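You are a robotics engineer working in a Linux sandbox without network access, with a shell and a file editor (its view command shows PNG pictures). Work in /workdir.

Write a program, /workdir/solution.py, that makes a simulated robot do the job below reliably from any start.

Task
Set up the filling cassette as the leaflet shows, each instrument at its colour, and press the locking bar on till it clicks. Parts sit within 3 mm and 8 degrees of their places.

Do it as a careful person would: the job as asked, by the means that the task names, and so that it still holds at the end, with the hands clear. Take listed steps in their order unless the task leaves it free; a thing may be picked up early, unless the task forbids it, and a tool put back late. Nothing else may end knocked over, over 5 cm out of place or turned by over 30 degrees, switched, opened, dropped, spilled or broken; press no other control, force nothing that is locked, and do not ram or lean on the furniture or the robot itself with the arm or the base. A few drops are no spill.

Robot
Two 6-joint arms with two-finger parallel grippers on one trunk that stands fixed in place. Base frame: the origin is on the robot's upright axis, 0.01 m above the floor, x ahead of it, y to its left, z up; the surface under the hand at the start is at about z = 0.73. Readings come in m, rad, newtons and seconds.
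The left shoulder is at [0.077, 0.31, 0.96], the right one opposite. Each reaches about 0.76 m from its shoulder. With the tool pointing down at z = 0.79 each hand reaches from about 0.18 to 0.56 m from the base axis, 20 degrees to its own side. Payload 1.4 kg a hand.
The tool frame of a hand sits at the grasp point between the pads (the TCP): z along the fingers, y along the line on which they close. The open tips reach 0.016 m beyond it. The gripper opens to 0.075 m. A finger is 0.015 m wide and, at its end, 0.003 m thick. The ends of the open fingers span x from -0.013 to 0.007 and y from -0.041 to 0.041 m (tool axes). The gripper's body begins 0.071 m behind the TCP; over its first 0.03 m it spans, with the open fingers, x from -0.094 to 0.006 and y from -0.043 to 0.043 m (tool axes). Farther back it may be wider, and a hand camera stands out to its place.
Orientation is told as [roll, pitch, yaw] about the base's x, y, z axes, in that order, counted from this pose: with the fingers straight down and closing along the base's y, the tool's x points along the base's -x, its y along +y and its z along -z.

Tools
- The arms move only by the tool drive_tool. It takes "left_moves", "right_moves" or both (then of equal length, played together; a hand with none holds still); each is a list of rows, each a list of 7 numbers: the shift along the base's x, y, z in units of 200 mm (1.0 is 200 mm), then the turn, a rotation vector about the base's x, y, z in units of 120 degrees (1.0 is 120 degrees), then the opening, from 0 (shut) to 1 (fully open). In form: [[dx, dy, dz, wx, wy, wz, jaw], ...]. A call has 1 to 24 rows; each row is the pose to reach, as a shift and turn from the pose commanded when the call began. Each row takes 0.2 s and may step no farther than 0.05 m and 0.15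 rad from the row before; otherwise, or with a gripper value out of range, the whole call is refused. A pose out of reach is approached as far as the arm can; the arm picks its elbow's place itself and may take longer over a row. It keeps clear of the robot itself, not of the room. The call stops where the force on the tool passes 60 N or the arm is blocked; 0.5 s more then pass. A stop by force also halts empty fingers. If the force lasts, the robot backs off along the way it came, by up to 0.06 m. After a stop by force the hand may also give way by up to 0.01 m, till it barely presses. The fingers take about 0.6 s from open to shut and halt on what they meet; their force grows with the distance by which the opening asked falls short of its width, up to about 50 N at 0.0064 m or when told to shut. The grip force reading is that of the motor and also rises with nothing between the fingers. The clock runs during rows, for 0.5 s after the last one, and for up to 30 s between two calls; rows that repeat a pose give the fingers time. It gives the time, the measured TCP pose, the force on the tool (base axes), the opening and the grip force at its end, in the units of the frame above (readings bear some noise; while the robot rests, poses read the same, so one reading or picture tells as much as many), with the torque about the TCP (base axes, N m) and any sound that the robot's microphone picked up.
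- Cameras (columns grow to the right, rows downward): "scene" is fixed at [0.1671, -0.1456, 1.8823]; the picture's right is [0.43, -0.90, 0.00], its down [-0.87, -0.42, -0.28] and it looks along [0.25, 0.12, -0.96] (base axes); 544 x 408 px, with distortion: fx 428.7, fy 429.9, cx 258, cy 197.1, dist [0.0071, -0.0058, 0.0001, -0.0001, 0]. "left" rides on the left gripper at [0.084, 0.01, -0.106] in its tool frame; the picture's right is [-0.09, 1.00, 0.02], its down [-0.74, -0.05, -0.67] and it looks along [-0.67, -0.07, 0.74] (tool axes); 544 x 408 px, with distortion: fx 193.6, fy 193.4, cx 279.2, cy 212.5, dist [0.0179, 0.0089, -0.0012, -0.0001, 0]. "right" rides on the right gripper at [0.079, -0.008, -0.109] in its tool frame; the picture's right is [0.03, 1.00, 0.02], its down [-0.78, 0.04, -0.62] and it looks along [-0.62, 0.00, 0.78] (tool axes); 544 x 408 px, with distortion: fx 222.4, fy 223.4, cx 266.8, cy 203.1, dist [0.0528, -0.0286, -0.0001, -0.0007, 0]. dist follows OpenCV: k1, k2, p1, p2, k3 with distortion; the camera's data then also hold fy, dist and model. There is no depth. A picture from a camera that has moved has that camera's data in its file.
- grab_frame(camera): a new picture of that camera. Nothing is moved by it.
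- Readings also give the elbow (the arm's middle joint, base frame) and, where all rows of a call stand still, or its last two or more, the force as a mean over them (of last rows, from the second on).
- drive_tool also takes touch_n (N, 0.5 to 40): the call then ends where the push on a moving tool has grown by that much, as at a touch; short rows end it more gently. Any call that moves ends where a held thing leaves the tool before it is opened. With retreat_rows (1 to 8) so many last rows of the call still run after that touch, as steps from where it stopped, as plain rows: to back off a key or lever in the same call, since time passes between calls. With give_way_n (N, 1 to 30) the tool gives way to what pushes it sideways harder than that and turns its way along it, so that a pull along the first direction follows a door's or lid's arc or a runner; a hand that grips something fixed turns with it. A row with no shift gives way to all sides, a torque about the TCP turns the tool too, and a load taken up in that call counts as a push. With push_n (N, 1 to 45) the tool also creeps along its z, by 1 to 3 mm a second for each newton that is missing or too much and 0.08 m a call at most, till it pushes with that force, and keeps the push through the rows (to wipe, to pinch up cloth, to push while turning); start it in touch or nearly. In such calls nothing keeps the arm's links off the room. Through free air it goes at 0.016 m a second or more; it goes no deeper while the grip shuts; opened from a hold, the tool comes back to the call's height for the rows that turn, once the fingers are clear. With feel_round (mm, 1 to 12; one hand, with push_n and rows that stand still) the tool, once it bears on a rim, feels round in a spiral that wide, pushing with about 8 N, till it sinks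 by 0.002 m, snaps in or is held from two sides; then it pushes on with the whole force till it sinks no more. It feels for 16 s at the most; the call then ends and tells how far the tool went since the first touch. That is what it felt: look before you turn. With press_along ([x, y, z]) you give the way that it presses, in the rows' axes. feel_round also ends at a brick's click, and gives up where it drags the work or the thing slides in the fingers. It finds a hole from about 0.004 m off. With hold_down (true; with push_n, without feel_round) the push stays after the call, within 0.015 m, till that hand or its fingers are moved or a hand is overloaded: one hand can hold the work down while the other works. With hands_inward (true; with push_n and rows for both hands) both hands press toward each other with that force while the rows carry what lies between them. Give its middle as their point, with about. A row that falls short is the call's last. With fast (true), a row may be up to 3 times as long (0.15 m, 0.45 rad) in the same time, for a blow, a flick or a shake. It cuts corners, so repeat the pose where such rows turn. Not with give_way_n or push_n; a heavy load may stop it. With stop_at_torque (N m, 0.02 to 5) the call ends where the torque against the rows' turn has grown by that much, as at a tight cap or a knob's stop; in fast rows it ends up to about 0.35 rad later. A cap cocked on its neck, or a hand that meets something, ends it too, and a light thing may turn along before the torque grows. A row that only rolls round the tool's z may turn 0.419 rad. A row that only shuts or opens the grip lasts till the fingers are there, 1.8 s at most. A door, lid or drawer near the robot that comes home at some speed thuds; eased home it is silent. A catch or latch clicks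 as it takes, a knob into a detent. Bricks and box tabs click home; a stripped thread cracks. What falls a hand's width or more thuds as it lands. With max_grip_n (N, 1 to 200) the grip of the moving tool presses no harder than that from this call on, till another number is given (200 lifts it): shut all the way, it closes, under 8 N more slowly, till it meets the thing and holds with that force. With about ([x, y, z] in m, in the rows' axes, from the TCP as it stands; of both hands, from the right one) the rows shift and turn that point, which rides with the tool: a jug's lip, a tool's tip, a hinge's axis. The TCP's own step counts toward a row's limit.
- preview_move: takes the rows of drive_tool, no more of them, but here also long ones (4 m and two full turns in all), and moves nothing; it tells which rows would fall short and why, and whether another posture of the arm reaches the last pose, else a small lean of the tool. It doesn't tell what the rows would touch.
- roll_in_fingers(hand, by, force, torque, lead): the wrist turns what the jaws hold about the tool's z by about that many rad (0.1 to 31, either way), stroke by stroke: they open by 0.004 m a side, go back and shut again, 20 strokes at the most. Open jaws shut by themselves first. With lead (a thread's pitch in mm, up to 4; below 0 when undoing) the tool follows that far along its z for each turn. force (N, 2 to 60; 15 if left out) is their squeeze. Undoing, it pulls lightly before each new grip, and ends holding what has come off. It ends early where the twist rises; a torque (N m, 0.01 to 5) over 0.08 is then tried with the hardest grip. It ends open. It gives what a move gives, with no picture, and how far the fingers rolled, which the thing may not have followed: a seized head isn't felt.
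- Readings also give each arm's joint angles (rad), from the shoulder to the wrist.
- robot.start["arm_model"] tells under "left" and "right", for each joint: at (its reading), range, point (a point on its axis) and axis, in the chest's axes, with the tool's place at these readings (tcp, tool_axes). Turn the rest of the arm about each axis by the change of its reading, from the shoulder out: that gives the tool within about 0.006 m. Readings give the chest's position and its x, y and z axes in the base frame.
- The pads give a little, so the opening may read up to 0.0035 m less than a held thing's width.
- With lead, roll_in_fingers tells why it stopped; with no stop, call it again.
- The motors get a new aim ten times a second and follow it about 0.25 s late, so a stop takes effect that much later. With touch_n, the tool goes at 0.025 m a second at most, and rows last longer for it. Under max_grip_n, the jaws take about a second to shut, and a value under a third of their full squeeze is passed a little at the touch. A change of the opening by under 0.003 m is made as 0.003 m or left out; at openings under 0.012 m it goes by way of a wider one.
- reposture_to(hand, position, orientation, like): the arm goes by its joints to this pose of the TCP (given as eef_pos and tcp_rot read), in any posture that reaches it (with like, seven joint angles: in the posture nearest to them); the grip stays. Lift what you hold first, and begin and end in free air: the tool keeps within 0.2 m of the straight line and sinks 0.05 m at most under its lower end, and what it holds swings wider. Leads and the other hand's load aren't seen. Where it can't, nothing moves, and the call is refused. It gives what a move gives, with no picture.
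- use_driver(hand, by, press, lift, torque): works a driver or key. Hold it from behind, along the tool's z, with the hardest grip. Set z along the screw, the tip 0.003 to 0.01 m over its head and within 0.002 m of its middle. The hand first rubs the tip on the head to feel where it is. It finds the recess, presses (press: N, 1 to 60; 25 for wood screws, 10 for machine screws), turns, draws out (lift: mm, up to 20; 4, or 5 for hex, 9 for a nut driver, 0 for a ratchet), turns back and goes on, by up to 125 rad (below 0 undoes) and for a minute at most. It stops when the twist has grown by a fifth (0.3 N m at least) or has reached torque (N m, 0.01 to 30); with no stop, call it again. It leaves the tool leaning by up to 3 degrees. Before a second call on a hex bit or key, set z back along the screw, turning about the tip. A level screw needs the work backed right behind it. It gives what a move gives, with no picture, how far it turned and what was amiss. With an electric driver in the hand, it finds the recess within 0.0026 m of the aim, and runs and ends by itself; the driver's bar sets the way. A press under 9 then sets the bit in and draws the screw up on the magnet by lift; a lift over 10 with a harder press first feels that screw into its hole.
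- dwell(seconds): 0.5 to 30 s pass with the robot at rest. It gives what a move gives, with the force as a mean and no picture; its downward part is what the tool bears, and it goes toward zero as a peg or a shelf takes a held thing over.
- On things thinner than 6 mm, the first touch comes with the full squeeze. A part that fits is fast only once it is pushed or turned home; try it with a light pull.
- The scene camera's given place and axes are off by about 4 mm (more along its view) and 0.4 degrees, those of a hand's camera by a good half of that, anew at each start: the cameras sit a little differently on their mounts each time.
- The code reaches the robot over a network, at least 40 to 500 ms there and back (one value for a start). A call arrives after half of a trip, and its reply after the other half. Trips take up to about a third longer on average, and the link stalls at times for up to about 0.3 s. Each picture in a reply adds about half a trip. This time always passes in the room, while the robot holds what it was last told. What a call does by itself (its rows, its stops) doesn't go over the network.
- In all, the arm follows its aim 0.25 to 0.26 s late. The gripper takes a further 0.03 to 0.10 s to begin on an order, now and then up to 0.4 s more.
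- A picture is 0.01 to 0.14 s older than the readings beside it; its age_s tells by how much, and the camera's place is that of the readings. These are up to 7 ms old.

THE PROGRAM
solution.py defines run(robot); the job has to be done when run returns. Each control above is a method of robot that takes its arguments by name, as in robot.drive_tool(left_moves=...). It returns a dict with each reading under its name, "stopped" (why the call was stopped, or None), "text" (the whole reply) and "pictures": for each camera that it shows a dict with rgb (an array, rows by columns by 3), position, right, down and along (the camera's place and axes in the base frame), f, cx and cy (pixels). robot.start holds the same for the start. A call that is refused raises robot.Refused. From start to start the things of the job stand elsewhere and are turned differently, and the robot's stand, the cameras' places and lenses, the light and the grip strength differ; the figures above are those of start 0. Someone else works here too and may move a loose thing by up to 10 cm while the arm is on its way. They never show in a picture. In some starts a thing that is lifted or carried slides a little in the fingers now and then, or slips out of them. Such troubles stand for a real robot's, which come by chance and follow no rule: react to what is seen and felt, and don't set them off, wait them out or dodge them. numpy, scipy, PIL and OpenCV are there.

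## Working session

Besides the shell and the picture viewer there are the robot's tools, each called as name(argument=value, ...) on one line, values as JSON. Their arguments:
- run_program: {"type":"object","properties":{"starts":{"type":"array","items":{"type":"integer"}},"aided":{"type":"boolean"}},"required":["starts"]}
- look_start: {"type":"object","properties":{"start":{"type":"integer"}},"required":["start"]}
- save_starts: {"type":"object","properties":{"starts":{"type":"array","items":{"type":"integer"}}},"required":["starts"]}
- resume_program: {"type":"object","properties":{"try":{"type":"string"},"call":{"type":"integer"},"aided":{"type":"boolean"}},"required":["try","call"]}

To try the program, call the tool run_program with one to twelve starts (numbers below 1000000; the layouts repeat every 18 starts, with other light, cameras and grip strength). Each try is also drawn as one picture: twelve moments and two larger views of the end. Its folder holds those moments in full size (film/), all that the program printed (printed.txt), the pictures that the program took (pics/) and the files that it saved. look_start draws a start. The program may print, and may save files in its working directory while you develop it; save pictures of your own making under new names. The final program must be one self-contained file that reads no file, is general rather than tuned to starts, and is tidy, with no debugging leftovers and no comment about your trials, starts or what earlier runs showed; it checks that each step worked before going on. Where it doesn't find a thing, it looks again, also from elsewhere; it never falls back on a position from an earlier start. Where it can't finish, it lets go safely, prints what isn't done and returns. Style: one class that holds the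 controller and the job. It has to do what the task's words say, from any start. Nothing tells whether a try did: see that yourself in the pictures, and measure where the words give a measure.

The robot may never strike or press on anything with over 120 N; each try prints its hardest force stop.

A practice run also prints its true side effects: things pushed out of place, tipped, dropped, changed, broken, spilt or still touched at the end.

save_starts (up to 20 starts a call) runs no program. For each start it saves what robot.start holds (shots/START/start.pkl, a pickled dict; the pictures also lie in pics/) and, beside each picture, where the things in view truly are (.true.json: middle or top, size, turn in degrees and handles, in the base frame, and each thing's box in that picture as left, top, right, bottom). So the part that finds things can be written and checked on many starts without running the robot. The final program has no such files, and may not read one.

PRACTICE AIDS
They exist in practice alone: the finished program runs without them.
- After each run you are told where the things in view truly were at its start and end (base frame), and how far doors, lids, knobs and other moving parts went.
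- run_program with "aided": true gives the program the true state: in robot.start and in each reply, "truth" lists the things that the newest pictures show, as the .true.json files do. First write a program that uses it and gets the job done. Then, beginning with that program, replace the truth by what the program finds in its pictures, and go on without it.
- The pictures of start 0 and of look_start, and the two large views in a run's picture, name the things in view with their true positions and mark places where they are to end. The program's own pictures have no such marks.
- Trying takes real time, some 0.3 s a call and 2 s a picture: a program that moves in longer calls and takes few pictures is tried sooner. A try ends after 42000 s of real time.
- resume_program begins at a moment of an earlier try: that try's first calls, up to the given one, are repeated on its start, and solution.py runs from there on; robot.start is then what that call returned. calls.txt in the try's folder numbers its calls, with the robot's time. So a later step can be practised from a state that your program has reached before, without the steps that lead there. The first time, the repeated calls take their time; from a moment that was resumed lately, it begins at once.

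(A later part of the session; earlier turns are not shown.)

```bash
cd /workdir && cat src/3a_job.py src/3b_job.py
```

```text
# ---------------------------------------------------------------- the job

class CassetteJob:
    def __init__(self, robot):
        self.robot = robot
        self.reply = robot.start
        self.unit = MM
        self.cassette = pose([0.45, -0.05, 0.745]) @ turn("z", -90)
        self.table = None
        self.parts = make_parts()
        self.berths = []
        self.chance = np.random.default_rng(0)
        self.balance = {}
        self.arms = {}
        for hand in HANDS:
            told = self.read(hand)
            mount = inv(told) @ self.camera_pose(robot.start["pictures"][hand])
            self.arms[hand] = Record(command=told, jaw=1.0, told_mount=mount, mount=mount, offsets=np.zeros(6),
                                     sag=np.zeros(6), held=None, hold=None)

    # ------------------------------------------------------------ moving

    def read(self, hand):
        R = Rotation.from_euler("xyz", self.reply[hand + "_tcp_rot"]).as_matrix()
        return pose(self.reply[hand + "_eef_pos"], R) @ DOWN

    def gap(self, hand):
        return self.reply[hand + "_finger_gap"]

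    def modelled(self, hand, told):
        """The true pose of the tool for a pose as the motors tell it."""
        arm, q = self.arms[hand], joints(hand, told)[0]
        bent = chain(hand, q + arm.offsets + arm.sag * gravity_torque(hand, q))[0]
        return nudged(told, difference(bent, chain(hand, q)[0]))

    def as_told(self, hand, true):
        told = true
        for _ in range(3):
            told = nudged(told, difference(true, self.modelled(hand, told)))
        return told

    def tool(self, hand):
        return self.modelled(hand, self.read(hand))

    def drive(self, hand, poses, **options):
        """Plays commanded poses. A stop on the way is an error."""
        arm = self.arms[hand]
        for first in range(0, len(poses), 24):
            batch = poses[first:first + 24]
            steps = [difference(T, arm.command) / ([0.2] * 3 + [np.radians(120)] * 3) for T in batch]
            rows = [[*map(float, step), float(arm.jaw)] for step in steps]
            self.reply = self.robot.drive_tool(**{hand + "_moves": rows}, **options)
            arm.command = self.read(hand) if self.reply["stopped"] else batch[-1]
            if arm.held:
                arm.held.pose = self.tool(hand) @ arm.hold
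            if self.reply["stopped"]:
                raise RuntimeError(self.reply["stopped"])

    def move(self, hand, *targets, step=0.035):
        """Takes the tool through true poses."""
        poses = [self.arms[hand].command]
        for target in targets:
            poses += path(hand, poses[-1], self.as_told(hand, target), step)
        self.drive(hand, poses[1:] + poses[-1:] * 2)

    def ease(self, hand, shift, strength=1.0):
        """A short, exact move by a shift and turn from the commanded pose."""
        start = self.arms[hand].command
        self.drive(hand, shaken(hand, start, nudged(start, shift), 10, strength))

    def set_jaw(self, hand, gap, **options):
        arm = self.arms[hand]
        arm.jaw = np.clip(gap / JAW, 0, 1)
        self.drive(hand, [arm.command] * 2, **options)

    def travel(self, hand, target, height):
        """Up to the height at least, across, and down to the target."""
        here = self.tool(hand)
        self.move(hand, raised(here, max(height - here[2, 3], 0)), raised(target, max(height - target[2, 3], 0)), target)

    def park(self, hand):
        target = pose([0.24, 0.48 * SIDE[hand], 0.96]) @ DOWN
        if norm(difference(target, self.tool(hand))[:3]) > 0.05:
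            self.travel(hand, target, self.cassette[2, 3] + 0.1)

    def bring_in(self, hand, target):
        """Takes an empty hand to a pose, with the other hand out of its way."""
        self.park(HANDS[hand == HANDS[0]])
        self.arms[hand].jaw = 1.0
        self.travel(hand, target, self.cassette[2, 3] + 0.09)

    # ------------------------------------------------------------ looking

    @staticmethod
    def camera_pose(picture):
        u, _, v = np.linalg.svd(np.array([picture["right"], picture["down"], picture["along"]], float).T)
        return pose(picture["position"], u @ v)

    def look(self, camera):
        picture = self.robot.grab_frame(camera=camera)["pictures"][camera]
        K = np.array([[picture["f"], 0, picture["cx"]], [0, picture.get("fy", picture["f"]), picture["cy"]], [0, 0, 1]])
        rgb = picture["rgb"].astype(np.float32) * self.balance.get(camera, np.float32(1))
        view = Record(name=camera, rgb=rgb, K=K, dist=np.array(picture.get("dist", np.zeros(5)), float),
                      camera=self.camera_pose(picture), free=np.ones(rgb.shape[:2], np.float32), maps={})
        view.n = self.robot.n  #dev
        if camera in HANDS:
            arm = self.arms[camera]
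            view.told = view.camera @ inv(arm.told_mount)
            view.tool = self.modelled(camera, view.told)
            view.camera = view.tool @ arm.mount
            view.free -= cover(view, [apply(view.tool, h) for h in gripper_hulls(self.gap(camera))], 2)
        return view

    def balance_colours(self, view, cassette):
        """Takes the cassette's steel floor for grey."""
        pixels = project(view, apply(cassette, (SLOTS + [5, 0, 0]) * self.unit))
        colours = sample(view.rgb, pixels)[sample(view.free, pixels) > 0.99]
        colours = colours[colours.max(1) < 235]
        if len(colours) > 20 and view.name not in self.balance:
            self.balance[view.name] = np.median(colours.mean(1, keepdims=True) / (colours + 1), axis=0)

    # ------------------------------------------------------------ calibrating

    def find_cassette(self, hand):
        """Looks over the table from several places till the cassette is seen."""
        for y, z, yaw in ((0.1, 0.92, 0), (-0.03, 0.95, -20), (0.2, 0.9, -35), (0.3, 1.0, 0)):
            self.travel(hand, pose([0.4, y * SIDE[hand], z]) @ turn("z", yaw * SIDE[hand]) @ turn("y", -20) @ DOWN, 0.88)
            view = self.look(hand)
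            found = search_cassette(view, self.cassette, self.unit, view.free)
            if found is not None:
                self.balance_colours(view, found)
                return view, found
        raise RuntimeError("the cassette was not found")

    def survey_poses(self, hand, centre, count):
        """Reachable poses, as different as can be, from which the camera sees the cassette."""
        poses = []
        for yaw in range(-90, 91, 15):
            for pitch in (-30, -15, 0, 10):
                for roll in (-20, 0, 20):
                    for distance in (0.2, 0.26, 0.32):
                        T = turn("z", yaw) @ turn("y", pitch) @ turn("x", roll) @ DOWN
                        poses.append(pose(centre) @ T @ pose(np.array([0.3, 0, -0.95]) * distance - [0.08, 0, -0.11]))
        poses = np.array(poses)
        q, margin = joints(hand, poses)
        good = (margin > 0.25) & (poses[:, 2, 3] > centre[2] + 0.09) & (poses[:, 0, 3] < centre[0] + 0.04)
        poses, q = poses[good], q[good] * [2, 1, 1, 1, 1.5, 0.6]
        chosen = [int(norm(q - q.mean(0), axis=1).argmax())]
        while len(chosen) < count:
            chosen.append(int(norm(q[:, None] - q[chosen], axis=2).min(1).argmax()))
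        return poses[sorted(chosen, key=lambda i: q[i, 5])]

    def calibrate(self):
        """Finds the joints' offsets and sag, the cameras' mounts, and the cassette's pose and size."""
        sights, tips = {}, {}
        for hand, other in (HANDS[::-1], HANDS):
            self.park(other)
            sights[hand] = [self.find_cassette(hand)]
            self.cassette = self.levelled(sights[hand][0][1], self.cassette[2, 3])
            for target in self.survey_poses(hand, self.cassette[:3, 3], 7):
                self.move(hand, target)
                view = self.look(hand)
                found = search_cassette(view, sights[hand][-1][1], self.unit, view.free)
                if found is not None:
                    sights[hand].append((view, found))
            if len(sights[hand]) < 4:
                raise RuntimeError("the cassette could not be seen well enough to calibrate the arms")
            tips[hand] = finger_tips([view for view, _ in sights[hand]])
        self.solve_calibration(sights, tips)

    @staticmethod
    def levelled(T, height):
        return pose([T[0, 3], T[1, 3], height], rot(UP * np.arctan2(T[1, 0], T[0, 0])))

    def solve_calibration(self, sights, tips):
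        usual_sag = np.array([0, 0.5, 3, 7, 8, 0]) / 1000
        arm_spread = np.r_[[0.04] * 6, np.array([0.01, 1, 3, 3, 5, 0.01]) / 1000, [0.0025] * 3, [0.004] * 3]
        spread = np.r_[arm_spread, arm_spread, [0.05] * 3, 0.001, 0.001, 0.2, 0.05]
        data = {}
        for hand in HANDS:
            angles = [joints(hand, view.told)[0] for view, _ in sights[hand]]
            data[hand] = [(q, gravity_torque(hand, q), inv(found) @ view.camera)
                          for q, (view, found) in zip(angles, sights[hand])]

        def errors(x):
            v, out = x * spread, []
            for hand, own in zip(HANDS, v[:36].reshape(2, 18)):
                told_mount = self.arms[hand].told_mount
                mount = told_mount @ twist(own[12:])
                for q, torque, camera in data[hand]:
                    seen = self.cassette @ twist(v[36:42]) @ pose(camera[:3, 3] * (1 + v[42]), camera[:3, :3])
                    model = chain(hand, q + own[:6] + (usual_sag + own[6:12]) * torque)[0]
                    error = difference(model, seen @ inv(mount)) / ([0.0006] * 3 + [0.002] * 3)
                    out.append(error / (1 + error @ error / 20) ** 0.25)
                if tips[hand] is not None:
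                    out.append((apply(mount @ inv(told_mount), tips[hand]) - FINGER_TIP * [1, 0, 1])
                               / [0.0004, 0.00015, 0.0005])
            return np.concatenate(out + [x])

        v = least_squares(errors, np.zeros(len(spread)), max_nfev=30).x * spread
        for hand, own in zip(HANDS, v[:36].reshape(2, 18)):
            arm = self.arms[hand]
            arm.offsets, arm.sag, arm.mount = own[:6], usual_sag + own[6:12], arm.told_mount @ twist(own[12:])
        found = self.cassette @ twist(v[36:42])
        self.cassette = self.levelled(found, found[2, 3])
        self.unit *= 1 + v[42]
        self.table = self.cassette[2, 3] - FLOOR_HEIGHT * self.unit

    # ------------------------------------------------------------ keeping track of things

    def seat(self, part):
        return self.cassette @ pose(part.place * self.unit) @ turn("z", part.yaw)

    def solids(self, part, T=None):
        return [apply(part.pose if T is None else T, solid * self.unit) for solid in part.kind.solids]

    def others(self, part=None):
        return [other for other in self.parts if other is not part and other.pose is not None]

    def offset(self, part, T, goal):
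        """The largest distance, sideways and in height, of the part's points from where they should be."""
        if part.kind is HANDLE:
            points = np.array([[-60, 0, 0], [60, 0, 0]]) * self.unit
        else:
            points = part.kind.shape.corners * self.unit * ([1, 1, 1] if len(part.turns) == 2 else UP)
        errors = [apply(T @ option, points) - apply(goal, points) for option in part.turns[:2]]
        error = min(errors, key=norm)
        return norm(error[:, :2], axis=1).max(), abs(error[:, 2]).max()

    def sight_cassette(self, view):
        """Measures the cassette's pose anew, as this hand in this posture sees it."""
        free = view.free * (1 - cover(view, [s for part in self.others() for s in self.solids(part)[:-1] or
                                             self.solids(part)], 1))
        found = fit_cassette(view, self.cassette, self.unit, free)
        log('    cassette', None if found is None else difference(found, self.cassette) * 1e3)  #dev
        if found is not None:
            for part in self.parts:
                if part.seated:
                    part.pose = found @ inv(self.cassette) @ part.pose
            self.cassette = found
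        return found is not None

    def at_rest(self, part, T):
        """The pose with a slight tilt taken out; an instrument's roll is taken as none."""
        if part.kind is HANDLE:
            slope = np.arcsin(T[2, 0]) if abs(T[2, 0]) > 0.06 else 0.0
            return pose(T[:3, 3], rot(UP * np.arctan2(T[1, 0], T[0, 0])) @ rot(-ACROSS * slope))
        index = abs(T[2, :3]).argmax()
        lean = np.cross(T[:3, index] * np.sign(T[2, index]), UP)
        return nudged(T, np.r_[0, 0, 0, lean]) if norm(lean) < 0.06 else T

    def refit(self, view, part, guess, shift):
        """A convincing fit of a lying part within about this shift of a guess, or None."""
        guess = self.at_rest(part, guess)
        size = abs(part.kind.shape.corners[:, :2]).max() * self.unit
        yaw = 1e-4 if len(part.turns) > 2 and guess[2, 2] > 0.9 else min(shift / size, 0.15)
        spread = [shift, shift, min(shift, 0.004), 0.01, 0.01, yaw]
        fit = fit_part(view, part, guess, pose(guess[:3, 3]), spread, self.unit, self.others(part))
        log_fit(view, part, guess, fit)  #dev
        return fit if convincing(part, fit) else None

    def in_view(self, view, point):
        return sample(view.free, project(view, [point]))[0] > 0.99

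    def detect(self, view, part):
        """Looks for a part anywhere in a picture."""
        supports = (16, 3) if part.kind is HANDLE else (5,)
        fits = []
        for rest in part.kind.rests:
            for support in supports:
                for T in part_candidates(view, part, rest, self.table + support * self.unit, self.unit):
                    fit = self.refit(view, part, T, 0.005)
                    if fit and fit.share > 0.7 and not any(self.overlap(part, fit.pose, other) for other in self.others(part)):
                        fits.append(fit)
        if fits:
            found = self.at_rest(part, max(fits, key=lambda fit: fit.edge + fit.tint).pose)
            if len(part.turns) == 1:
                lead = mirror_lead(view, found, self.unit)
                log('    mirror', lead)  #dev
                if lead is None or abs(lead) < 0.03:
                    return
                found = found @ turn("z", 0 if lead > 0 else 180)
            part.pose = found
            log('  found', part.name, found[:3, 3] * 1e3, found[2, :3])  #dev
            if part.kind is HANDLE and part.last is None and abs(found[2, 3] - self.table - 21 * self.unit) < 0.006:
                self.berths.append(found)

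    def overlap(self, part, T, other):
        """Whether a part at this pose would have its middle within another part."""
        corners = other.kind.shape.corners
        middle = apply(inv(other.pose) @ T, part.kind.shape.corners.mean(0) * self.unit) / self.unit
        return ((middle > corners.min(0) - 2) & (middle < corners.max(0) + 2)).all()

    def look_at(self, aim, distance=0.22):
        """A picture of a place on the table by the hand that gets there best; None if neither does."""
        poses, costs = [], []
        for yaw in range(-90, 91, 15):
            for pitch in range(-20, 31, 10):
                T = pose(aim) @ turn("z", yaw) @ turn("y", -pitch) @ DOWN
                poses.append(T @ pose(np.array([0.33, 0, -0.94]) * distance - [0.08, 0, -0.11]))
                costs.append(abs(pitch + 5) / 20 + abs(yaw) / 90 + (100 if poses[-1][2, 3] < self.table + 0.08 else 0))
        costs = np.array([costs + reach_cost(hand, np.array(poses)) for hand in HANDS])
        costs += [[0.5 * SIDE[hand] * -np.sign(aim[1] - self.cassette[1, 3])] for hand in HANDS]
        if costs.min() > 100:
            return None
        side, index = np.unravel_index(costs.argmin(), costs.shape)
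        self.bring_in(HANDS[side], poses[index])
        view = self.look(HANDS[side])
        view.aim = np.array(aim)
        return view

    def search(self, part):
        """Looks where the part was last, or beside its fellows, and from there on over the table."""
        fellows = [other for other in self.parts if (other.kind is HANDLE) == (part.kind is HANDLE)]
        places = [np.array([x, y]) for x in (0.3, 0.4, 0.5, 0.6) for y in np.arange(-0.54, 0.5, 0.17)]
        visited = []
        for count in range(16):
            near = [other.pose[:2, 3] for other in fellows if other.pose is not None and not other.seated]
            likely = self.cassette[:2, 3] + [0, 0.3 if part.kind is HANDLE else -0.32]
            likely = part.last[:2, 3] if part.last is not None else np.mean(near, 0) if near else likely
            fresh = [p for p in [likely + [x, 0] for x in (0, 0.07, -0.075)] + places
                     if all(norm((p - seen) * [1, 0.6]) > 0.05 for seen in visited)]
            visited.append(min(fresh, key=lambda p: norm(p - likely)))
            view = self.look_at(np.r_[visited[-1], self.table + 0.02], 0.27 if part.kind is HANDLE else 0.23)
            log(' search', part.name, visited[-1] * 1e3)  #dev
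            for other in fellows if view else ():
                if other.pose is None:
                    self.detect(view, other)
            if part.pose is not None:
                return
        raise LookupError(f"the {part.name} was not found")

    # ------------------------------------------------------------ planning

    def room(self, part, T):
        """What stands around a part at this pose, with a tight and with an ample margin."""
        own = self.solids(part, T)
        floor = min(np.vstack(own)[:, 2].min(), self.table + 0.007)
        solids = [box((-1, 2), (-1, 1), (floor,))] + [apply(self.cassette, solid * self.unit) for solid in CASSETTE]
        solids += [solid for other in self.others(part) for solid in self.solids(other)]
        solids += [apply(berth, box((34 * side, 46 * side), (-16, 16), (0, 5)) * self.unit)
                   for berth in self.berths for side in (-1, 1)]
        middle = T[:3, 3]
        return Record(middle=middle, reliefs=[relief(middle, solids + own, MM), relief(middle, solids, 4.5 * MM)])

    def best_move(self, part, start, goal, turns, boldness=0.0):
        """The best hand, grip and end pose for carrying a part from a start to a goal; or None."""
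        tools, widths, costs = grips(part.kind, start, self.unit)
        costs = costs + boldness * self.chance.random(len(costs))
        goals = goal @ np.array(turns)
        total = np.array([costs + reach_cost(hand, start @ tools) + reach_cost(hand, goals[:, None] @ tools)
                          for hand in HANDS])
        usable = np.isfinite(total).any((0, 1))
        if not usable.any():
            return None
        total[..., usable] += crowding(self.room(part, start), start @ tools[usable], widths[usable])
        h, t, g = np.unravel_index(np.argsort(total, None)[:1200], total.shape)
        total = total[h, t, g] + crowding(self.room(part, goal), goals[t] @ tools[g], widths[g])
        i = total.argmin()
        move = Record(hand=HANDS[h[i]], grip=tools[g[i]], width=widths[g[i]], goal=goals[t[i]], cost=total[i])
        return move if np.isfinite(move.cost) else None

    def stopovers(self, part):
        """Free places where a part can be set down in order to take it anew."""
        if part.kind is HANDLE:
            spots = self.berths + [self.seat(other) for other in self.parts if other.kind is HANDLE]
            spots += [self.cassette @ pose(np.array([-24, 0, 5]) * self.unit)]
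            spots += [T @ turn("z", 180) for T in spots if len(part.turns) == 1]
        else:
            spots = [self.seat(other) for other in self.parts if other.kind is part.kind]
        points = part.kind.shape.points[::7] * self.unit
        taken = [solid for other in self.others(part) for solid in self.solids(other)]
        return [T for T in spots if intrusion(relief(T[:3, 3], taken, 0.2 * MM), T[:3, 3], apply(T, points * [1, 0, 0])) < 0]

    def plan(self, part, boldness):
        """The next move that brings the part to its seat, or nearer to it."""
        seat = self.seat(part)
        best = self.best_move(part, part.pose, seat, part.turns, boldness)
        for spot in self.stopovers(part) if best is None or best.cost > 6 else ():
            first = self.best_move(part, part.pose, spot, part.turns, boldness)
            second = first and self.best_move(part, spot, seat, part.turns)
            if second and (best is None or first.cost + second.cost + 2 < best.cost):
                best = first
                best.cost += second.cost + 2
        if best is None:
            raise RuntimeError(f"no grip brings the {part.name} to its place")
        return best
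```

```bash
cd /workdir && cat src/3c_job.py dev/base.py dev/full.py rec.py p1.py; ls runs runs/008_start1 | head -50
```

```text
    # ------------------------------------------------------------ taking and setting down

    def carry_height(self, part, T):
        """How far a part at this pose has to be lifted to pass over everything."""
        tops = [solid[:, 2].max() for other in self.others(part) for solid in self.solids(other)]
        return max(tops + [self.cassette[2, 3] + 30 * self.unit]) + 0.014 - np.vstack(self.solids(part, T))[:, 2].min()

    def locate(self, hand, part, shift):
        """Looks at a lying part from close by; gives the view and how far the part is from where it was."""
        view = self.look(hand)
        fit = self.refit(view, part, part.pose, shift) or self.refit(view, part, part.pose, 0.008)
        if fit is None:
            part.last, part.pose = part.pose, None
            raise RuntimeError(f"the {part.name} is not where it was")
        moved = self.offset(part, fit.pose, part.pose)[0]
        part.pose = fit.pose
        return view, moved

    def sight_held(self, hand, view, slide):
        """Measures how the part sits in the fingers, which it may have slid in by about this much."""
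        arm = self.arms[hand]
        part, guess = arm.held, view.tool @ arm.hold
        spread = [slide, 0.3 * slide, slide, 0.01, 25 * slide, 0.01]
        fit = fit_part(view, part, guess, view.tool @ pose(PAD), spread, self.unit, self.others(part))
        log_fit(view, part, guess, fit)  #dev
        if convincing(part, fit):
            part.pose, arm.hold = fit.pose, inv(view.tool) @ fit.pose
        return convincing(part, fit)

    def pick(self, part, move):
        hand, arm = move.hand, self.arms[move.hand]
        self.bring_in(hand, raised(part.pose @ move.grip, 0.055))
        view, moved = self.locate(hand, part, 0.004)
        for other in self.others(part):
            if not other.seated and norm(other.pose[:3, 3] - part.pose[:3, 3]) < 0.07:
                fit = self.refit(view, other, other.pose, 0.003)
                other.pose = self.at_rest(other, fit.pose) if fit and fit.share > 0.5 else other.pose
        if moved > 0.008:
            raise RuntimeError(f"the {part.name} has moved")
        arm.jaw = (move.width + 2 * PLAY) / JAW
        tip = apply(part.pose @ move.grip, gripper_points(move.width))[:, 2].min()
        above = np.vstack(self.solids(part))[:, 2].max() - tip + 0.005
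        self.move(hand, raised(part.pose @ move.grip, above), step=0.015)
        self.ease(hand, np.zeros(6))
        self.locate(hand, part, 0.0015)
        grasp = part.pose @ move.grip
        self.move(hand, raised(grasp, above), raised(grasp, 0.003), step=0.006)
        self.ease(hand, np.r_[-0.003 * UP, 0, 0, 0], 0.7)
        log('   at grasp', difference(self.tool(hand), grasp) * 1e3)  #dev
        if self.tool(hand)[2, 3] > grasp[2, 3] + 0.004:
            raise RuntimeError(f"the fingers did not get round the {part.name}")
        self.set_jaw(hand, 0, max_grip_n=GRIP_FORCE)
        log('   gap', self.gap(hand) * 1e3, move.width * 1e3, self.reply[hand + '_grip_force'])  #dev
        if abs(self.gap(hand) - move.width + MM) > 3.5 * MM:
            raise RuntimeError(f"the {part.name} is not in the fingers")
        view = self.look(hand)
        part.last, part.seated = part.pose, False
        arm.held, arm.hold = part, inv(view.tool) @ part.pose
        arm.hold = pose(-ACROSS * apply(arm.hold @ move.grip, PAD)[1]) @ arm.hold
        self.sight_held(hand, view, 0.001)

    def measure(self, hand, goal, slide=0.001):
        """Sees the held part and the cassette in one picture; gives the goal's pose, which is told in the cassette."""
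        view = self.look(hand)
        part = self.arms[hand].held
        if not (self.sight_held(hand, view, slide) or self.sight_held(hand, view, 0.006)):
            raise RuntimeError(f"the {part.name} is not seen in the fingers")
        self.sight_cassette(view)
        log('   error', untwist(inv(self.cassette @ goal) @ part.pose) * 1e3)  #dev
        return view

    def align(self, hand, goal, height, tolerance, slide=0.001):
        """Steers the held part till it hangs at this height right over its goal."""
        arm = self.arms[hand]
        for count in range(6):
            view = self.measure(hand, goal, slide if count == 0 else 0.001)
            wanted = self.cassette @ raised(goal, height)
            sideways, vertical = self.offset(arm.held, arm.held.pose, wanted)
            shift = difference(wanted @ inv(arm.hold), view.tool)
            if sideways < tolerance * (1 + 0.15 * count) and vertical < 0.002:
                break
            self.ease(hand, shift * (1 if count == 0 else 0.75))
        return shift

    def put(self, part, move):
        hand, arm = move.hand, self.arms[move.hand]
        goal = move.relative
        entry = part.kind.entry * self.unit
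        here, there = self.tool(hand), self.cassette @ goal @ inv(arm.hold)
        self.move(hand, raised(here, 0.012), step=0.006)
        self.move(hand, raised(here, self.carry_height(part, here @ arm.hold)),
                  raised(there, self.carry_height(part, there @ arm.hold)), raised(there, entry + 0.016), step=0.025)
        view = self.measure(hand, goal, 0.003)
        self.ease(hand, difference(self.cassette @ raised(goal, entry + 0.003) @ inv(arm.hold), view.tool))
        shift = self.align(hand, goal, entry + 0.003, 0.0008)
        self.ease(hand, shift * [0.5, 0.5, 1, 0.5, 0.5, 0.5] - np.r_[UP * (entry + 0.0035), 0, 0, 0], 0.7)
        self.measure(hand, goal)
        sideways, vertical = self.offset(part, part.pose, self.cassette @ goal)
        log('   down', sideways * 1e3, vertical * 1e3, self.reply[hand + '_contact_force'])  #dev
        if part.kind is BAR:
            self.press(hand, goal)
        self.let_go(hand)

    def press(self, hand, goal):
        for force in (10, 20, 30, 40):
            self.drive(hand, [self.arms[hand].command] * 8, push_n=force, press_along=[0, 0, -1])
            log('   pressed', force, self.reply['text'][-300:].replace('\n', '|'), self.reply[hand + '_contact_force'])  #dev
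            self.measure(hand, goal)

    def let_go(self, hand):
        """Opens the fingers a little and lifts the hand clear."""
        arm = self.arms[hand]
        arm.held = None
        if arm.jaw == 0:
            self.set_jaw(hand, self.gap(hand) + 2 * PLAY + MM)
        if self.tool(hand)[2, 3] < self.table + 0.07:
            self.move(hand, raised(self.tool(hand), 0.05), step=0.012)

    def inspect(self, hand, part):
        """Looks whether a part that was set down sits in its seat."""
        self.set_jaw(hand, JAW)
        view, _ = self.locate(hand, part, 0.002)
        seen = self.sight_cassette(view)
        sideways, vertical = self.offset(part, part.pose, self.seat(part))
        log('  INSPECT', part.name, seen, '%.1f %.1f' % (sideways * 1e3, vertical * 1e3), untwist(inv(self.cassette) @ part.pose)[:3] / self.unit - part.place)  #dev
        part.seated = seen and sideways < 0.002 and vertical < 0.003
        if part.seated:
            part.pose = self.seat(part)

    def install(self, part):
        for attempt in range(4):
            try:
                if part.pose is None:
                    self.search(part)
                move = self.plan(part, 0.5 * attempt)
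                move.relative = inv(self.cassette) @ move.goal
                log('PLAN', self.robot.n, part.name, move.hand, angles(part.pose @ move.grip), '>', angles(move.goal @ move.grip), 'cost %.1f' % move.cost, apply(move.grip, PAD) * 1e3)  #dev
                self.pick(part, move)
                self.put(part, move)
                self.inspect(move.hand, part)
            except RuntimeError as error:
                log('SETBACK', self.robot.n, error)  #dev
                for hand in HANDS:
                    self.let_go(hand)
            if part.seated:
                return

    def run(self):
        self.calibrate()
        for part in self.parts:
            if part.pose is None:
                self.search(part)
        for part in self.parts:
            self.install(part)
        for hand in HANDS:
            self.park(hand)


# ======== development only
import pickle, time, os, copy
np.set_printoptions(precision=1, suppress=True, linewidth=200)
LOG = open('log.txt', 'a', buffering=1) if not os.environ.get('OFFLINE') else None
def log(*a): print(*a, file=LOG)
class Tap:
    def __init__(s, robot): s.r = robot; s.start = robot.start; s.Refused = robot.Refused; s.n = 0; s.rec = []; s.truth = []
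    def __getattr__(s, name):
        def f(**k):
            r = getattr(s.r, name)(**k); s.n += 1; s.rec.append((name, k, r))
            if name == 'grab_frame': s.truth = r.get('truth') or []
            if r.get('stopped'): log('  STOPPED', s.n, r['stopped'])
            for key in r:
                if 'sound' in key or 'hear' in key: log('  SOUND', s.n, key, r[key])
            return r
        return f
def log_fit(view, part, guess, fit):
    if fit is None: log('    fit', getattr(view, 'n', ''), part.name, None)
    else: log('    fit', getattr(view, 'n', ''), part.name, difference(fit.pose, guess) * 1e3, 'sh %.2f e %.2f t %.2f f %.2f' % (fit.share, fit.edge, fit.tint, fit.fill), '' if convincing(part, fit) else 'NO')
def angles(T):
    y = T[:3, 1]; yaw = np.arctan2(-y[0], y[1]); roll = np.arcsin(y[2]); L = (rot(UP * yaw) @ rot(ALONG * roll)).T @ T[:3, 2]
    return 'yaw %.0f pitch %.0f roll %.0f' % tuple(np.degrees([yaw, np.arctan2(L[0], -L[2]), roll]))
import traceback
def run(robot):
    tap = Tap(robot); j = CassetteJob(tap); t = time.time(); shots = {}
    look = j.look
    def spy(camera):
        v = look(camera); w = copy.copy(v); w.maps = {}; w.rgb = tap.rec[-1][2]['pictures'][camera]['rgb']; w.free = np.packbits(v.free > .5)
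        w.balance = j.balance.get(camera); w.truth = tap.truth; w.cassette = j.cassette; w.parts = [(p.pose, p.seated) for p in j.parts]
        a = j.arms.get(camera); w.held = None if not a or not a.held else (next(i for i, p in enumerate(j.parts) if p is a.held), a.hold); w.gap = a and j.gap(camera); w.command = a and a.command
        shots[v.n] = w; return v
    j.look = spy
    try: j.run()
    except Exception: log(traceback.format_exc()); print(traceback.format_exc()[-600:])
    print('real %.0f s, %d calls, %d pictures, not seated:' % (time.time() - t, tap.n, len(shots)), [p.name for p in j.parts if not p.seated])
    calls = [(n, k, {a: b for a, b in r.items() if a not in ('pictures', 'truth')}) for n, k, r in tap.rec]
    pickle.dump(dict(shots=shots, calls=calls, unit=j.unit, table=j.table, berths=j.berths, arms={h: Record(**{**vars(a), 'held': None}) for h, a in j.arms.items()}), open('rec.pkl', 'wb'))
import os,sys; os.environ['OFFLINE']='1'
from job import *
import pickle,glob,time
from tomo import stack
np.set_printoptions(precision=1,suppress=True,linewidth=200)
def load(run):
    d=glob.glob(f'runs/{run}*')[0]; R=Record(**pickle.load(open(d+'/rec.pkl','rb'))); R.dir=d; return R
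def view(R,n):
    v=copy.copy(R.shots[n]); v.rgb=v.rgb.astype(np.float32)*(1 if v.balance is None else v.balance); v.free=np.unpackbits(v.free).reshape(408,544).astype(np.float32); v.maps={}; return v
def state(R,n):
    v=view(R,n); j=CassetteJob.__new__(CassetteJob); j.unit=R.unit; j.table=R.table; j.berths=list(R.berths); j.cassette=v.cassette; j.parts=make_parts(); j.arms=copy.deepcopy(R.arms); j.robot=Record(n=n); j.chance=np.random.default_rng(0)
    for p,(T,s) in zip(j.parts,v.parts): p.pose,p.seated=T,s
    if v.held: a=j.arms[v.name]; a.held=j.parts[v.held[0]]; a.hold=v.held[1]
    return j,v
def thing(v,name):
    L=[t for t in v.truth if t['name'].startswith(name)]; return L[0] if L else None
def pic(v,marks=(),k=1.5,crop=(0,0,544,240)):
    x0,y0,x1,y1=crop; im=cv2.resize(np.clip(v.rgb[y0:y1,x0:x1,::-1],0,255).astype(np.uint8),None,fx=k,fy=k,interpolation=cv2.INTER_CUBIC)
    for px,c in marks:
        for p in px: cv2.circle(im,tuple(np.round(((p-[x0,y0]+.5)*k-.5)*8).astype(int).tolist()),5,c,-1,cv2.LINE_AA,3)
    im=np.ascontiguousarray(im[::-1,::-1]); cv2.putText(im,str(v.n),(4,18),0,.6,(0,255,255),2); return im
def sheet(ims,cols=2,name='a'): cv2.imwrite(f'v/{name}.png',stack([ims[i:i+cols] for i in range(0,len(ims),cols)]))
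if __name__=='__main__':
    R=load(sys.argv[1]); ns=[min(R.shots,key=lambda m:abs(m-int(n))) for n in sys.argv[2:]]; big=len(ns)<=6
    sheet([pic(view(R,n),k=1.5 if big else 1) for n in ns],2 if big else 3)
import os,sys; os.environ['OFFLINE']='1'
from job import *
import cam,time
def truepose(part,T,u):
    key={'rail':'silicone rail','bur stand':'red bur stand'}.get(part.name,part.name)
    L=[t for t in T if (t['name'].split()[0]==part.colour and 'stand' not in t['name'] if part.kind is HANDLE else t['name']==key)]
    if not L: return None
    t=L[int(part.place[1]<0) if part.kind is RAIL else 0]
    if part.kind is HANDLE: return pose(t['centre'])@turn('z',t['yaw']+90)
    return pose([*t['centre'][:2],t['foot_top_z'][0]])@turn('z',t['yaw'])
def setup(i):
    j=CassetteJob(Record(start=cam.start(i))); ct,s=cam.cas_true(i); j.unit=s*MM; j.table=ct[2,3]-.003; ct[2,3]=j.table+6*j.unit; j.cassette=ct
    for p in j.parts:
        p.pose=truepose(p,cam.truth(i),j.unit)
        if p.kind is HANDLE and p.pose is not None: j.berths.append(p.pose)
    return j
if __name__=='__main__':
  for i in map(int,sys.argv[1:]) if sys.argv[1:] else range(18):
    j=setup(i); out=f'{i}: '; t=time.time()
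    for p in j.parts:
        out+=p.name[:3]+':'
        if p.pose is None: out+='? '
        else:
          for k in range(3):
            try: m=j.plan(p,0)
            except RuntimeError: out+='FAIL '; break
            a=angles(p.pose@m.grip).split()[1::2]; b=angles(m.goal@m.grip).split()[1]
            out+=f"{m.hand[0]}{a[0]}>{b},p{a[1]}"+(f",r{a[2]}" if abs(int(a[2]))>2 else '')+(f"[{m.cost:.0f}]" if m.cost>2.5 else '')+' '; p.pose=m.goal
            if max(j.offset(p,p.pose,j.seat(p)))<.001: break
        p.pose=j.seat(p); p.seated=True
    print(out,'%.0fs'%(time.time()-t))
runs:
002_start0
003_start3
005_start1
005_start16
005_start7
006_start16
007_start16
008_start1

runs/008_start1:
calls.txt
film
film.png
log.txt
pics
printed.txt
rec.pkl
solution.py
```

View /workdir/start0/pics/000_scene.png

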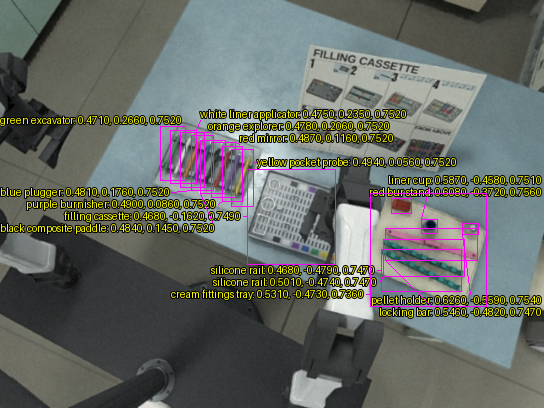

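```bash
cd /workdir && grep -v '^    ' runs/008_start1/log.txt | cut -c1-150 | head -150
```

```text
 search rail [ 446.  -308.6]
  found rail [ 418.6 -324.8  738.7] [-0. -0.  1.]
  found rail [ 387.5 -334.3  738.8] [-0.  0.  1.]
  found liner cup [ 511.7 -295.7  737.1] [ 0. -0.  1.]
  found bur stand [ 510.4 -260.8  757.1] [-0.  1.  0.]
  found locking bar [ 473.9 -313.2  737.8] [-0.  0.  1.]
 search red instrument [446.  311.4]
  found orange instrument [399.8 374.2 751.8] [0. 0. 1.]
  found yellow instrument [434.6 218.8 743.8] [0. 0. 1.]
  found green instrument [412.2 441.4 746. ] [0. 0. 1.]
  found blue instrument [405.4 343.4 753.8] [0. 0. 1.]
  found purple instrument [427.2 251.3 746.7] [0. 0. 1.]
  found black instrument [412.2 312.4 752.7] [0. 0. 1.]
 search red instrument [340.2 323.6]
  found red instrument [419.4 283.8 752.4] [0. 0. 1.]
  found white instrument [397.1 405.8 743.7] [0. 0. 1.]
 search pellet holder [ 460.4 -305.8]
 search pellet holder [ 530.4 -305.8]
  found pellet holder [ 532.6 -386.3  737.6] [-0. -0.  1.]
PLAN 47 rail right yaw 12 pitch 20 roll -0 > yaw 5 pitch 20 roll 0 cost 0.6 [-0. -0. 19.]
   at grasp [ 0.5  0.5  0.3  0.9 -1.8 -2.7]
   gap 14.5 15.891328798693147 25.1
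   error [-0.1  0.8 22.3  6.9 -1.7  3.6]
   error [ 0.4 -0.9 12.  -0.5  2.6 -2.8]
   error [-1.8  0.9  5.9  6.2 -1.5 -6.4]
   error [  0.4  -0.7  14.    1.5 -12.7  -4.6]
   error [ 0.1 -0.7 10.8  3.1 -2.2 -2.3]
   error [  1.3  -3.5  -2.  -16.    1.   -0.4]
   down 3.7497721745943817 2.1879581426816896 [-0.5, -0.8, -0.5]
  INSPECT rail True 0.8 0.4 [-0.6 -0.2  0.3]
PLAN 73 rail right yaw 9 pitch 5 roll -0 > yaw 5 pitch 5 roll 0 cost 0.1 [-0.  -0.  17.6]
   at grasp [-0.3  0.1  0.1  0.9  0.1  1.3]
   gap 14.5 15.891328798693147 25.3
   error [  0.5   0.9  25.3   4.3 -15.7  17.6]
   error [ -2.1  -1.3   8.4  -3.5   6.3 -15.3]
   error [  1.    0.4   9.7   3.7 -11.5   1.1]
   error [-1.9  2.3  6.4  7.7 -1.2 -2.4]
   error [ 1.5 -3.1 12.3 -6.5 -5.5 -0.9]
   error [ 0.9 -0.5 12.6 -1.6 -3.3  7.4]
   error [-0.1  1.1  8.9 -1.4  2.   0.8]
   error [ 1.7 -2.6  2.  -8.9 -6.9  0.7]
   down 3.169867663096728 2.7715811061604922 [-5.2, -4.7, 1.2]
  INSPECT rail True 0.4 0.4 [ 0.1 -0.2  0.3]
PLAN 103 red instrument left yaw 12 pitch 10 roll 0 > yaw 5 pitch 10 roll 0 cost 1.6 [ 0.   0.  -0.4]
   at grasp [-0.1  1.   0.1 -1.1  1.9 -2.7]
   gap 9.299999999999999 10.594219199128764 32.4
   error [-1.8 -0.1 29.3 -4.  23.5  2.7]
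   error [-2.2  2.6  8.6 -0.7  3.1  4.6]
   error [ 0.3  0.1 13.1  4.3  0.  -5.7]
   error [ 1.5 -0.6  2.4  4.7 14.  -4.4]
   down 1.7408967207899875 3.310606938290661 [-1.1, -0.3, 4.1]
  INSPECT red instrument True 2.5 2.1 [-0.   2.4  2. ]
PLAN 126 red instrument left yaw 5 pitch 25 roll 0 > yaw 5 pitch 25 roll 0 cost 2.5 [-21.2   0.    0.8]
   at grasp [-0.2 -0.7  0.4  0.6 -1.  -1.8]
   gap 9.2 10.594219199128764 32.8
   error [ -0.9   0.9  21.1   0.1 105.9  -8.9]
   error [ 0.3 -0.7 10.  -1.2  5.6  3. ]
   error [-0.5  1.3 11.9 -0.7  5.7 -3. ]
   error [-1.4  1.5 11.2  5.   5.9 -0.7]
   error [ 0.3 -1.6 14.1 -2.1 -4.6 -4. ]
   error [ 0.9 -0.8 13.1  2.4 -4.2 -0.5]
   error [ 0.1 -1.1  1.5  4.2  8.  -7.8]
   down 1.6267122023454763 2.0552210198749865 [-2.4, 2.5, 5.2]
  INSPECT red instrument True 1.0 2.6 [-0.1  0.8  2.3]
PLAN 154 orange instrument left yaw 12 pitch 5 roll 0 > yaw 5 pitch 5 roll -0 cost 0.1 [ 0.   0.  -0.9]
   at grasp [ 0.2 -0.1 -0.  -0.2 -4.7 -1.2]
   gap 9.5 10.594219199128764 30.6
   error [ -0.7  -2.8  28.1  -7.8 -10.6   5.6]
   error [ 0.2  2.3 11.8  4.9  7.7  1.4]
   error [-1.1  2.7 10.3  3.6  1.2 -1.2]
   error [ 2.2 -0.7 13.4 -0.5 -5.9 -2.4]
   error [-1.9  0.3 11.6 -0.6  1.1  1.4]
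   error [ 2.5 -1.8 13.  -5.  -4.9  0.6]
   error [-0.6 -0.4 12.8  1.3  6.  -4.2]
   error [ 0.5  0.   0.5 -2.6 -1.9 -1.5]
   down 0.556584163792001 0.6528444691451529 [5.0, -2.2, 3.7]
  INSPECT orange instrument True 0.8 0.7 [-0.5  0.2  0.7]
PLAN 184 yellow instrument left yaw 12 pitch 5 roll 0 > yaw 5 pitch 5 roll -0 cost 1.0 [ 0. -0.  3.]
   at grasp [-1.5  0.5  0.7 -0.1  2.  -3.3]
   gap 9.299999999999999 10.594219199128764 32.1
   error [-3.8 -0.  28.4 -7.7 -4.9 -9. ]
   error [ 2.4 -0.9 12.3  6.7  6.1 -3.4]
   error [-2.4  2.7  8.9  2.1  6.   3.9]
   error [ 1.7  0.3 12.3 -2.3 -0.7  0.9]
   error [-2.   0.2 11.   2.1  5.2 -0.2]
   error [ 1.9 -0.8 14.3 -1.2 -6.4  0.6]
   error [  0.7  -0.8  13.   -3.1 -10.6  -1.7]
   error [ 1.1 -0.9  0.6 -1.4 -0.9 -1.9]
   down 1.5107120485765644 0.6977055324920434 [4.9, -3.2, 2.5]
  INSPECT yellow instrument True 1.0 0.6 [0.3 0.9 0.5]
PLAN 214 green instrument left yaw 12 pitch 5 roll 0 > yaw 5 pitch 5 roll -0 cost 1.0 [-0.  0.  3.]
SETBACK 216 the green instrument has moved
PLAN 216 green instrument left yaw 12 pitch 10 roll -0 > yaw 5 pitch 10 roll -0 cost 0.2 [-0.  -0.  -0.4]
   at grasp [-2.4  0.1 -1.2 -5.6  4.7 -3.6]
   gap 9.5 10.594219199128764 21.7
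   error [-1.4  1.  29.3 -6.5 -7.1 -8.8]
   error [-0.8  0.4 10.8  7.   0.4  7.5]
   error [ 0.9 -0.2 11.5 -0.7 -0.3 -5. ]
   error [-0.6 -1.4 12.3 -5.7 -1.4  0.2]
   error [ 0.4  0.2 13.6 -3.5 -1.  -0.4]
   error [ 1.  -0.1  2.4 -1.  -3.   0.8]
   down 1.028924090869461 2.591616841078781 [-2.2, 1.8, 3.9]
  INSPECT green instrument True 2.0 1.1 [0.2 1.9 1. ]
PLAN 242 green instrument left yaw 5 pitch 0 roll -0 > yaw 5 pitch 0 roll -0 cost 0.3 [ 0.  -0.  -1.5]
   at grasp [ 0.8 -0.9  0.7 -6.7 -3.5  4.2]
   gap 9.5 10.594219199128764 22.0
   error [ 1.6  0.5 28.6 -1.1 -6.  -3. ]
   error [-2.2  0.   9.4 -2.5 16.9 -0.4]
   error [ 2.6 -0.7 15.1  0.7 -9.5  2.6]
   error [-1.3  0.6 11.5  1.3  2.3 -2.7]
   error [-0.6 -0.6 12.8 -2.  -1.1 -3. ]
   error [-0.9 -0.  -0.  -1.7  0.8 -1. ]
   down 0.8725377171822892 0.060666923994756594 [5.2, -2.3, 2.1]
  INSPECT green instrument True 0.9 0.9 [-0.1 -0.7 -0.8]
PLAN 268 blue instrument left yaw 12 pitch 5 roll 0 > yaw 5 pitch 5 roll 0 cost 0.1 [ 0.   0.  -0.9]
   at grasp [-1.2  0.5 -0.3 -1.2  0.8  0. ]
   gap 9.2 10.594219199128764 34.3
   error [-3.9  1.3 28.3 -3.3 12.6 -3.1]
   error [-0.   0.9  7.8  5.3 16.2  0.1]
   error [ 1.9  1.4 15.   3.4  5.7  1.4]
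   error [ 4.4 -1.2 15.8 -4.5 -7.3  1.3]
   error [-1.5 -0.2 13.3 -0.7 -2.   3.6]
   error [-1.4 -0.2 10.8  3.9  0.1 -4.5]
   error [-1.   0.7 10.3 -4.2  2.   2.9]
   error [ 2.9 -0.6  4.2  2.5  2.4 -2.9]
   down 2.967795811513077 4.338570339566306 [-4.0, 2.3, -0.5]
  INSPECT blue instrument True 3.4 3.5 [0.1 3.2 3.2]
PLAN 299 blue instrument right yaw 5 pitch 10 roll -0 > yaw 5 pitch 10 roll -0 cost 0.2 [ 0.  -0.  -0.4]
   at grasp [ 0.2  0.5  0.1  2.  -2.7 -4.2]
   gap 9.299999999999999 10.594219199128764 31.4
   error [ 0.2 -1.9 28.5  4.7  0.7 -7.6]
   error [-1.  -0.2  9.9 -8.7  5.6 -5. ]
   error [-1.3 -0.3  9.8 -3.9  5.1  4.2]
   error [ 1.3 -0.2 14.6  2.7 -5.1 -1.2]
   error [ 0.4  0.5 12.4  1.3  0.8  0.8]
   error [ 2.1  0.9  1.9  4.5 17.3  4.5]
   down 2.394348063093823 3.0098541302016057 [-5.1, -3.9, 0.5]
  INSPECT blue instrument True 4.4 2.6 [-0.3  4.2  2.1]
PLAN 326 blue instrument left yaw 5 pitch 5 roll -0 > yaw 5 pitch 5 roll 0 cost 0.5 [ 0.   0.  -0.9]
   at grasp [-0.1  0.3  0.2 -0.6  0.8  1.3]
   gap 9.5 10.594219199128764 27.0
   error [-0.9  1.6 27.2  0.9  5.7  1.9]
   error [ 0.   0.1 13.8  0.3  1.5 -0.5]
   error [-0.5 -0.3  2.  -6.   1.7 -1.5]
   down 0.5986001652688044 2.111232966235055 [3.3, -2.7, 7.8]
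  INSPECT blue instrument True 0.4 2.8 [ 0.1 -0.3  2.4]
PLAN 347 purple instrument left yaw 11 pitch 10 roll 0 > yaw 5 pitch 10 roll -0 cost 0.1 [ 0.   0.  -0.4]
   at grasp [-1.5  0.2 -0.3 -2.   2.1 -0.4]
   gap 9.299999999999999 10.594219199128764 29.9
   error [ -2.    0.3  26.9  -8.9  65.8 -11.2]
```

View /workdir/runs/008_start1/film.png

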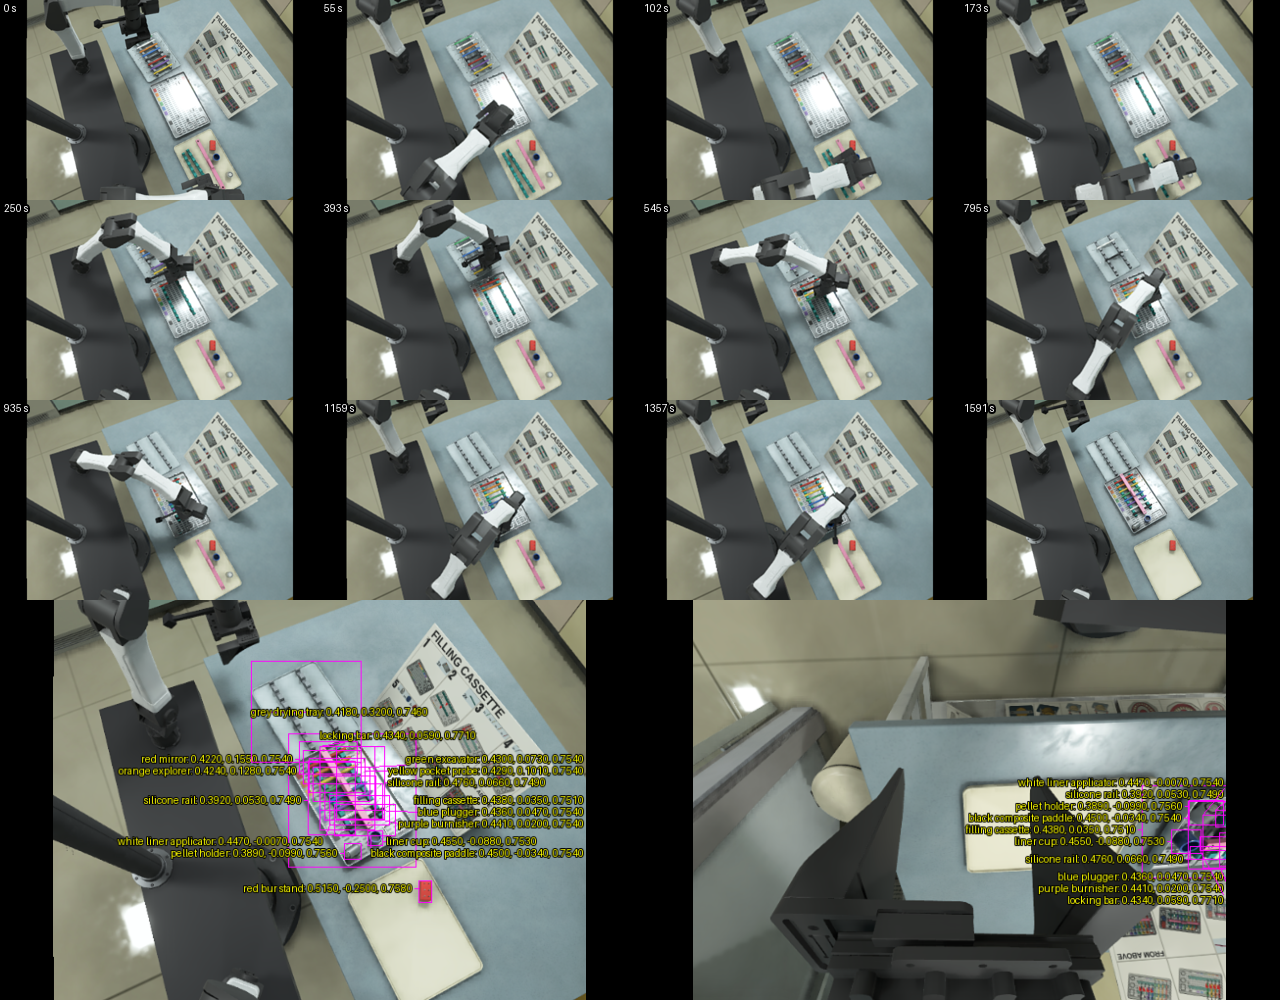

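```bash
cd /workdir && grep -v '^    ' runs/008_start1/log.txt | grep -v "error \[" | cut -c1-130 | sed -n '/PLAN 347/,$p' | grep -v "at grasp\|pressed" | head -90
```

```text
PLAN 347 purple instrument left yaw 11 pitch 10 roll 0 > yaw 5 pitch 10 roll -0 cost 0.1 [ 0.   0.  -0.4]
   gap 9.299999999999999 10.594219199128764 29.9
   down 2.3443244177332603 1.7221117277812503 [-3.7, 2.8, 3.5]
  INSPECT purple instrument True 2.5 2.0 [0.  2.3 1.9]
PLAN 375 purple instrument right yaw 6 pitch 10 roll 0 > yaw 5 pitch 10 roll -0 cost 0.2 [ 0.   0.  -0.4]
   gap 9.299999999999999 10.594219199128764 30.7
   down 1.1215691688601706 1.9009715704700891 [5.2, 3.1, 1.6]
  INSPECT purple instrument True 1.3 1.3 [0.6 0.8 1.1]
PLAN 398 white instrument left yaw 12 pitch 15 roll 0 > yaw 5 pitch 15 roll 0 cost 0.2 [0.  0.  0.1]
   gap 9.5 10.594219199128764 22.5
   down 1.3610972564555137 2.306393614663116 [-4.8, 4.7, 0.1]
  INSPECT white instrument True 1.5 2.3 [0.5 1.3 1.9]
PLAN 425 black instrument left yaw 12 pitch 20 roll 0 > yaw 5 pitch 20 roll -0 cost 1.8 [-21.2   0.    0.5]
   gap 9.5 10.594219199128764 23.7
   down 1.4317033756307564 2.513568660383325 [1.5, -2.9, 5.0]
  INSPECT black instrument True 1.7 0.9 [0.7 1.4 0.9]
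PLAN 456 pellet holder right yaw -15 pitch 5 roll -0 > yaw 50 pitch 5 roll -0 cost 0.1 [-0.   0.  21.4]
   gap 24.1 25.426126077909032 20.7
   down 1.0182586034667938 2.083565819149036 [2.2, 2.3, 2.1]
  INSPECT pellet holder False 0.6 1.3 [ 0.5  0.1 -1.2]
PLAN 482 pellet holder right yaw 65 pitch 10 roll -0 > yaw 50 pitch 10 roll -0 cost 0.2 [ 0.   0.  21.9]
   gap 24.400000000000002 25.426126077909032 26.2
   down 3.183442685164592 3.7822587055905688 [-3.5, -0.7, 9.0]
  INSPECT pellet holder False 1.1 0.1 [ 0.2 -1.   0.1]
PLAN 512 pellet holder right yaw 50 pitch 10 roll 0 > yaw 50 pitch 10 roll -0 cost 0.2 [ 0.   0.  21.9]
   gap 24.299999999999997 25.426126077909032 26.6
   down 6.356654273813088 8.345348784558837 [1.9, 0.1, 11.9]
  INSPECT pellet holder False 9.2 9.5 [-4.   5.5  9. ]
PLAN 540 pellet holder right yaw 65 pitch 5 roll 1 > yaw 51 pitch 8 roll 0 cost 0.1 [ 0.   0.  21.4]
   gap 24.400000000000002 25.426126077909032 26.4
   down 1.0709334047605341 4.285012570145574 [1.7, 1.4, 3.2]
SETBACK 571 the pellet holder is not where it was
PLAN 571 liner cup right yaw -0 pitch 5 roll -0 > yaw 66 pitch 5 roll 0 cost 0.1 [-0.   0.  18.2]
   gap 30.700000000000003 31.782657597386294 21.1
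   down 1.5246980377782535 2.3629361316377384 [4.1, 2.9, 4.6]
  INSPECT liner cup False 1.4 2.6 [ 0.5 -1.2  2.4]
PLAN 599 liner cup right yaw 96 pitch 0 roll 0 > yaw 66 pitch 0 roll 0 cost 0.2 [ 0.   0.  17.6]
   gap 30.3 31.782657597386294 26.2
   down 2.02048933424567 2.6579031183959767 [4.5, 2.2, 4.7]
  INSPECT liner cup False 0.2 2.5 [ 0.  -0.1  2.4]
PLAN 623 liner cup right yaw 66 pitch 10 roll -0 > yaw 66 pitch 10 roll 0 cost 0.2 [ 0.   0.  18.7]
   gap 30.0 31.782657597386294 26.6
   down 0.3359289555846564 0.8197979734501093 [-3.2, -1.6, 0.6]
  INSPECT liner cup False 1.1 3.0 [-0.6 -0.8  2.8]
PLAN 645 liner cup right yaw 95 pitch 5 roll 0 > yaw 66 pitch 5 roll 0 cost 0.2 [ 0.   0.  18.2]
   gap 30.0 31.782657597386294 26.7
   down 0.9685710666983819 7.907991859050001 [-0.1, 0.9, 15.6]
  INSPECT liner cup False 1.3 3.6 [ 0.7 -1.   3.4]
SETBACK 673 no grip brings the bur stand to its place
SETBACK 673 no grip brings the bur stand to its place
SETBACK 673 no grip brings the bur stand to its place
SETBACK 673 no grip brings the bur stand to its place
PLAN 673 locking bar right yaw 7 pitch 15 roll -0 > yaw 6 pitch 15 roll -0 cost 0.2 [ 0.   0.  18.6]
   gap 41.5 42.376876796515056 20.5
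   down 3.853254777830854 8.22101430037392 [-4.2, -4.9, 11.4]
  SOUND 707 heard snap
  INSPECT locking bar False 1.9 1.8 [ 0.9 -0.5  1.1]
PLAN 709 locking bar left yaw 5 pitch 10 roll 0 > yaw 6 pitch 10 roll -0 cost 0.5 [-0.  -0.  18.2]
   gap 41.5 42.376876796515056 20.8
   down 5.177381413850296 4.189127520769942 [-6.2, 4.2, -9.4]
  INSPECT locking bar False 5.3 1.6 [4.2 1.7 1.2]
PLAN 742 locking bar left yaw 6 pitch 10 roll -0 > yaw 6 pitch 10 roll -0 cost 0.4 [ 0.  -0.  18.2]
   gap 41.7 42.376876796515056 21.3
   down 2.1332081903461817 3.993621913361056 [7.3, -3.7, -5.8]
  INSPECT locking bar True 0.8 0.6 [-0.4 -0.1  0.5]
```

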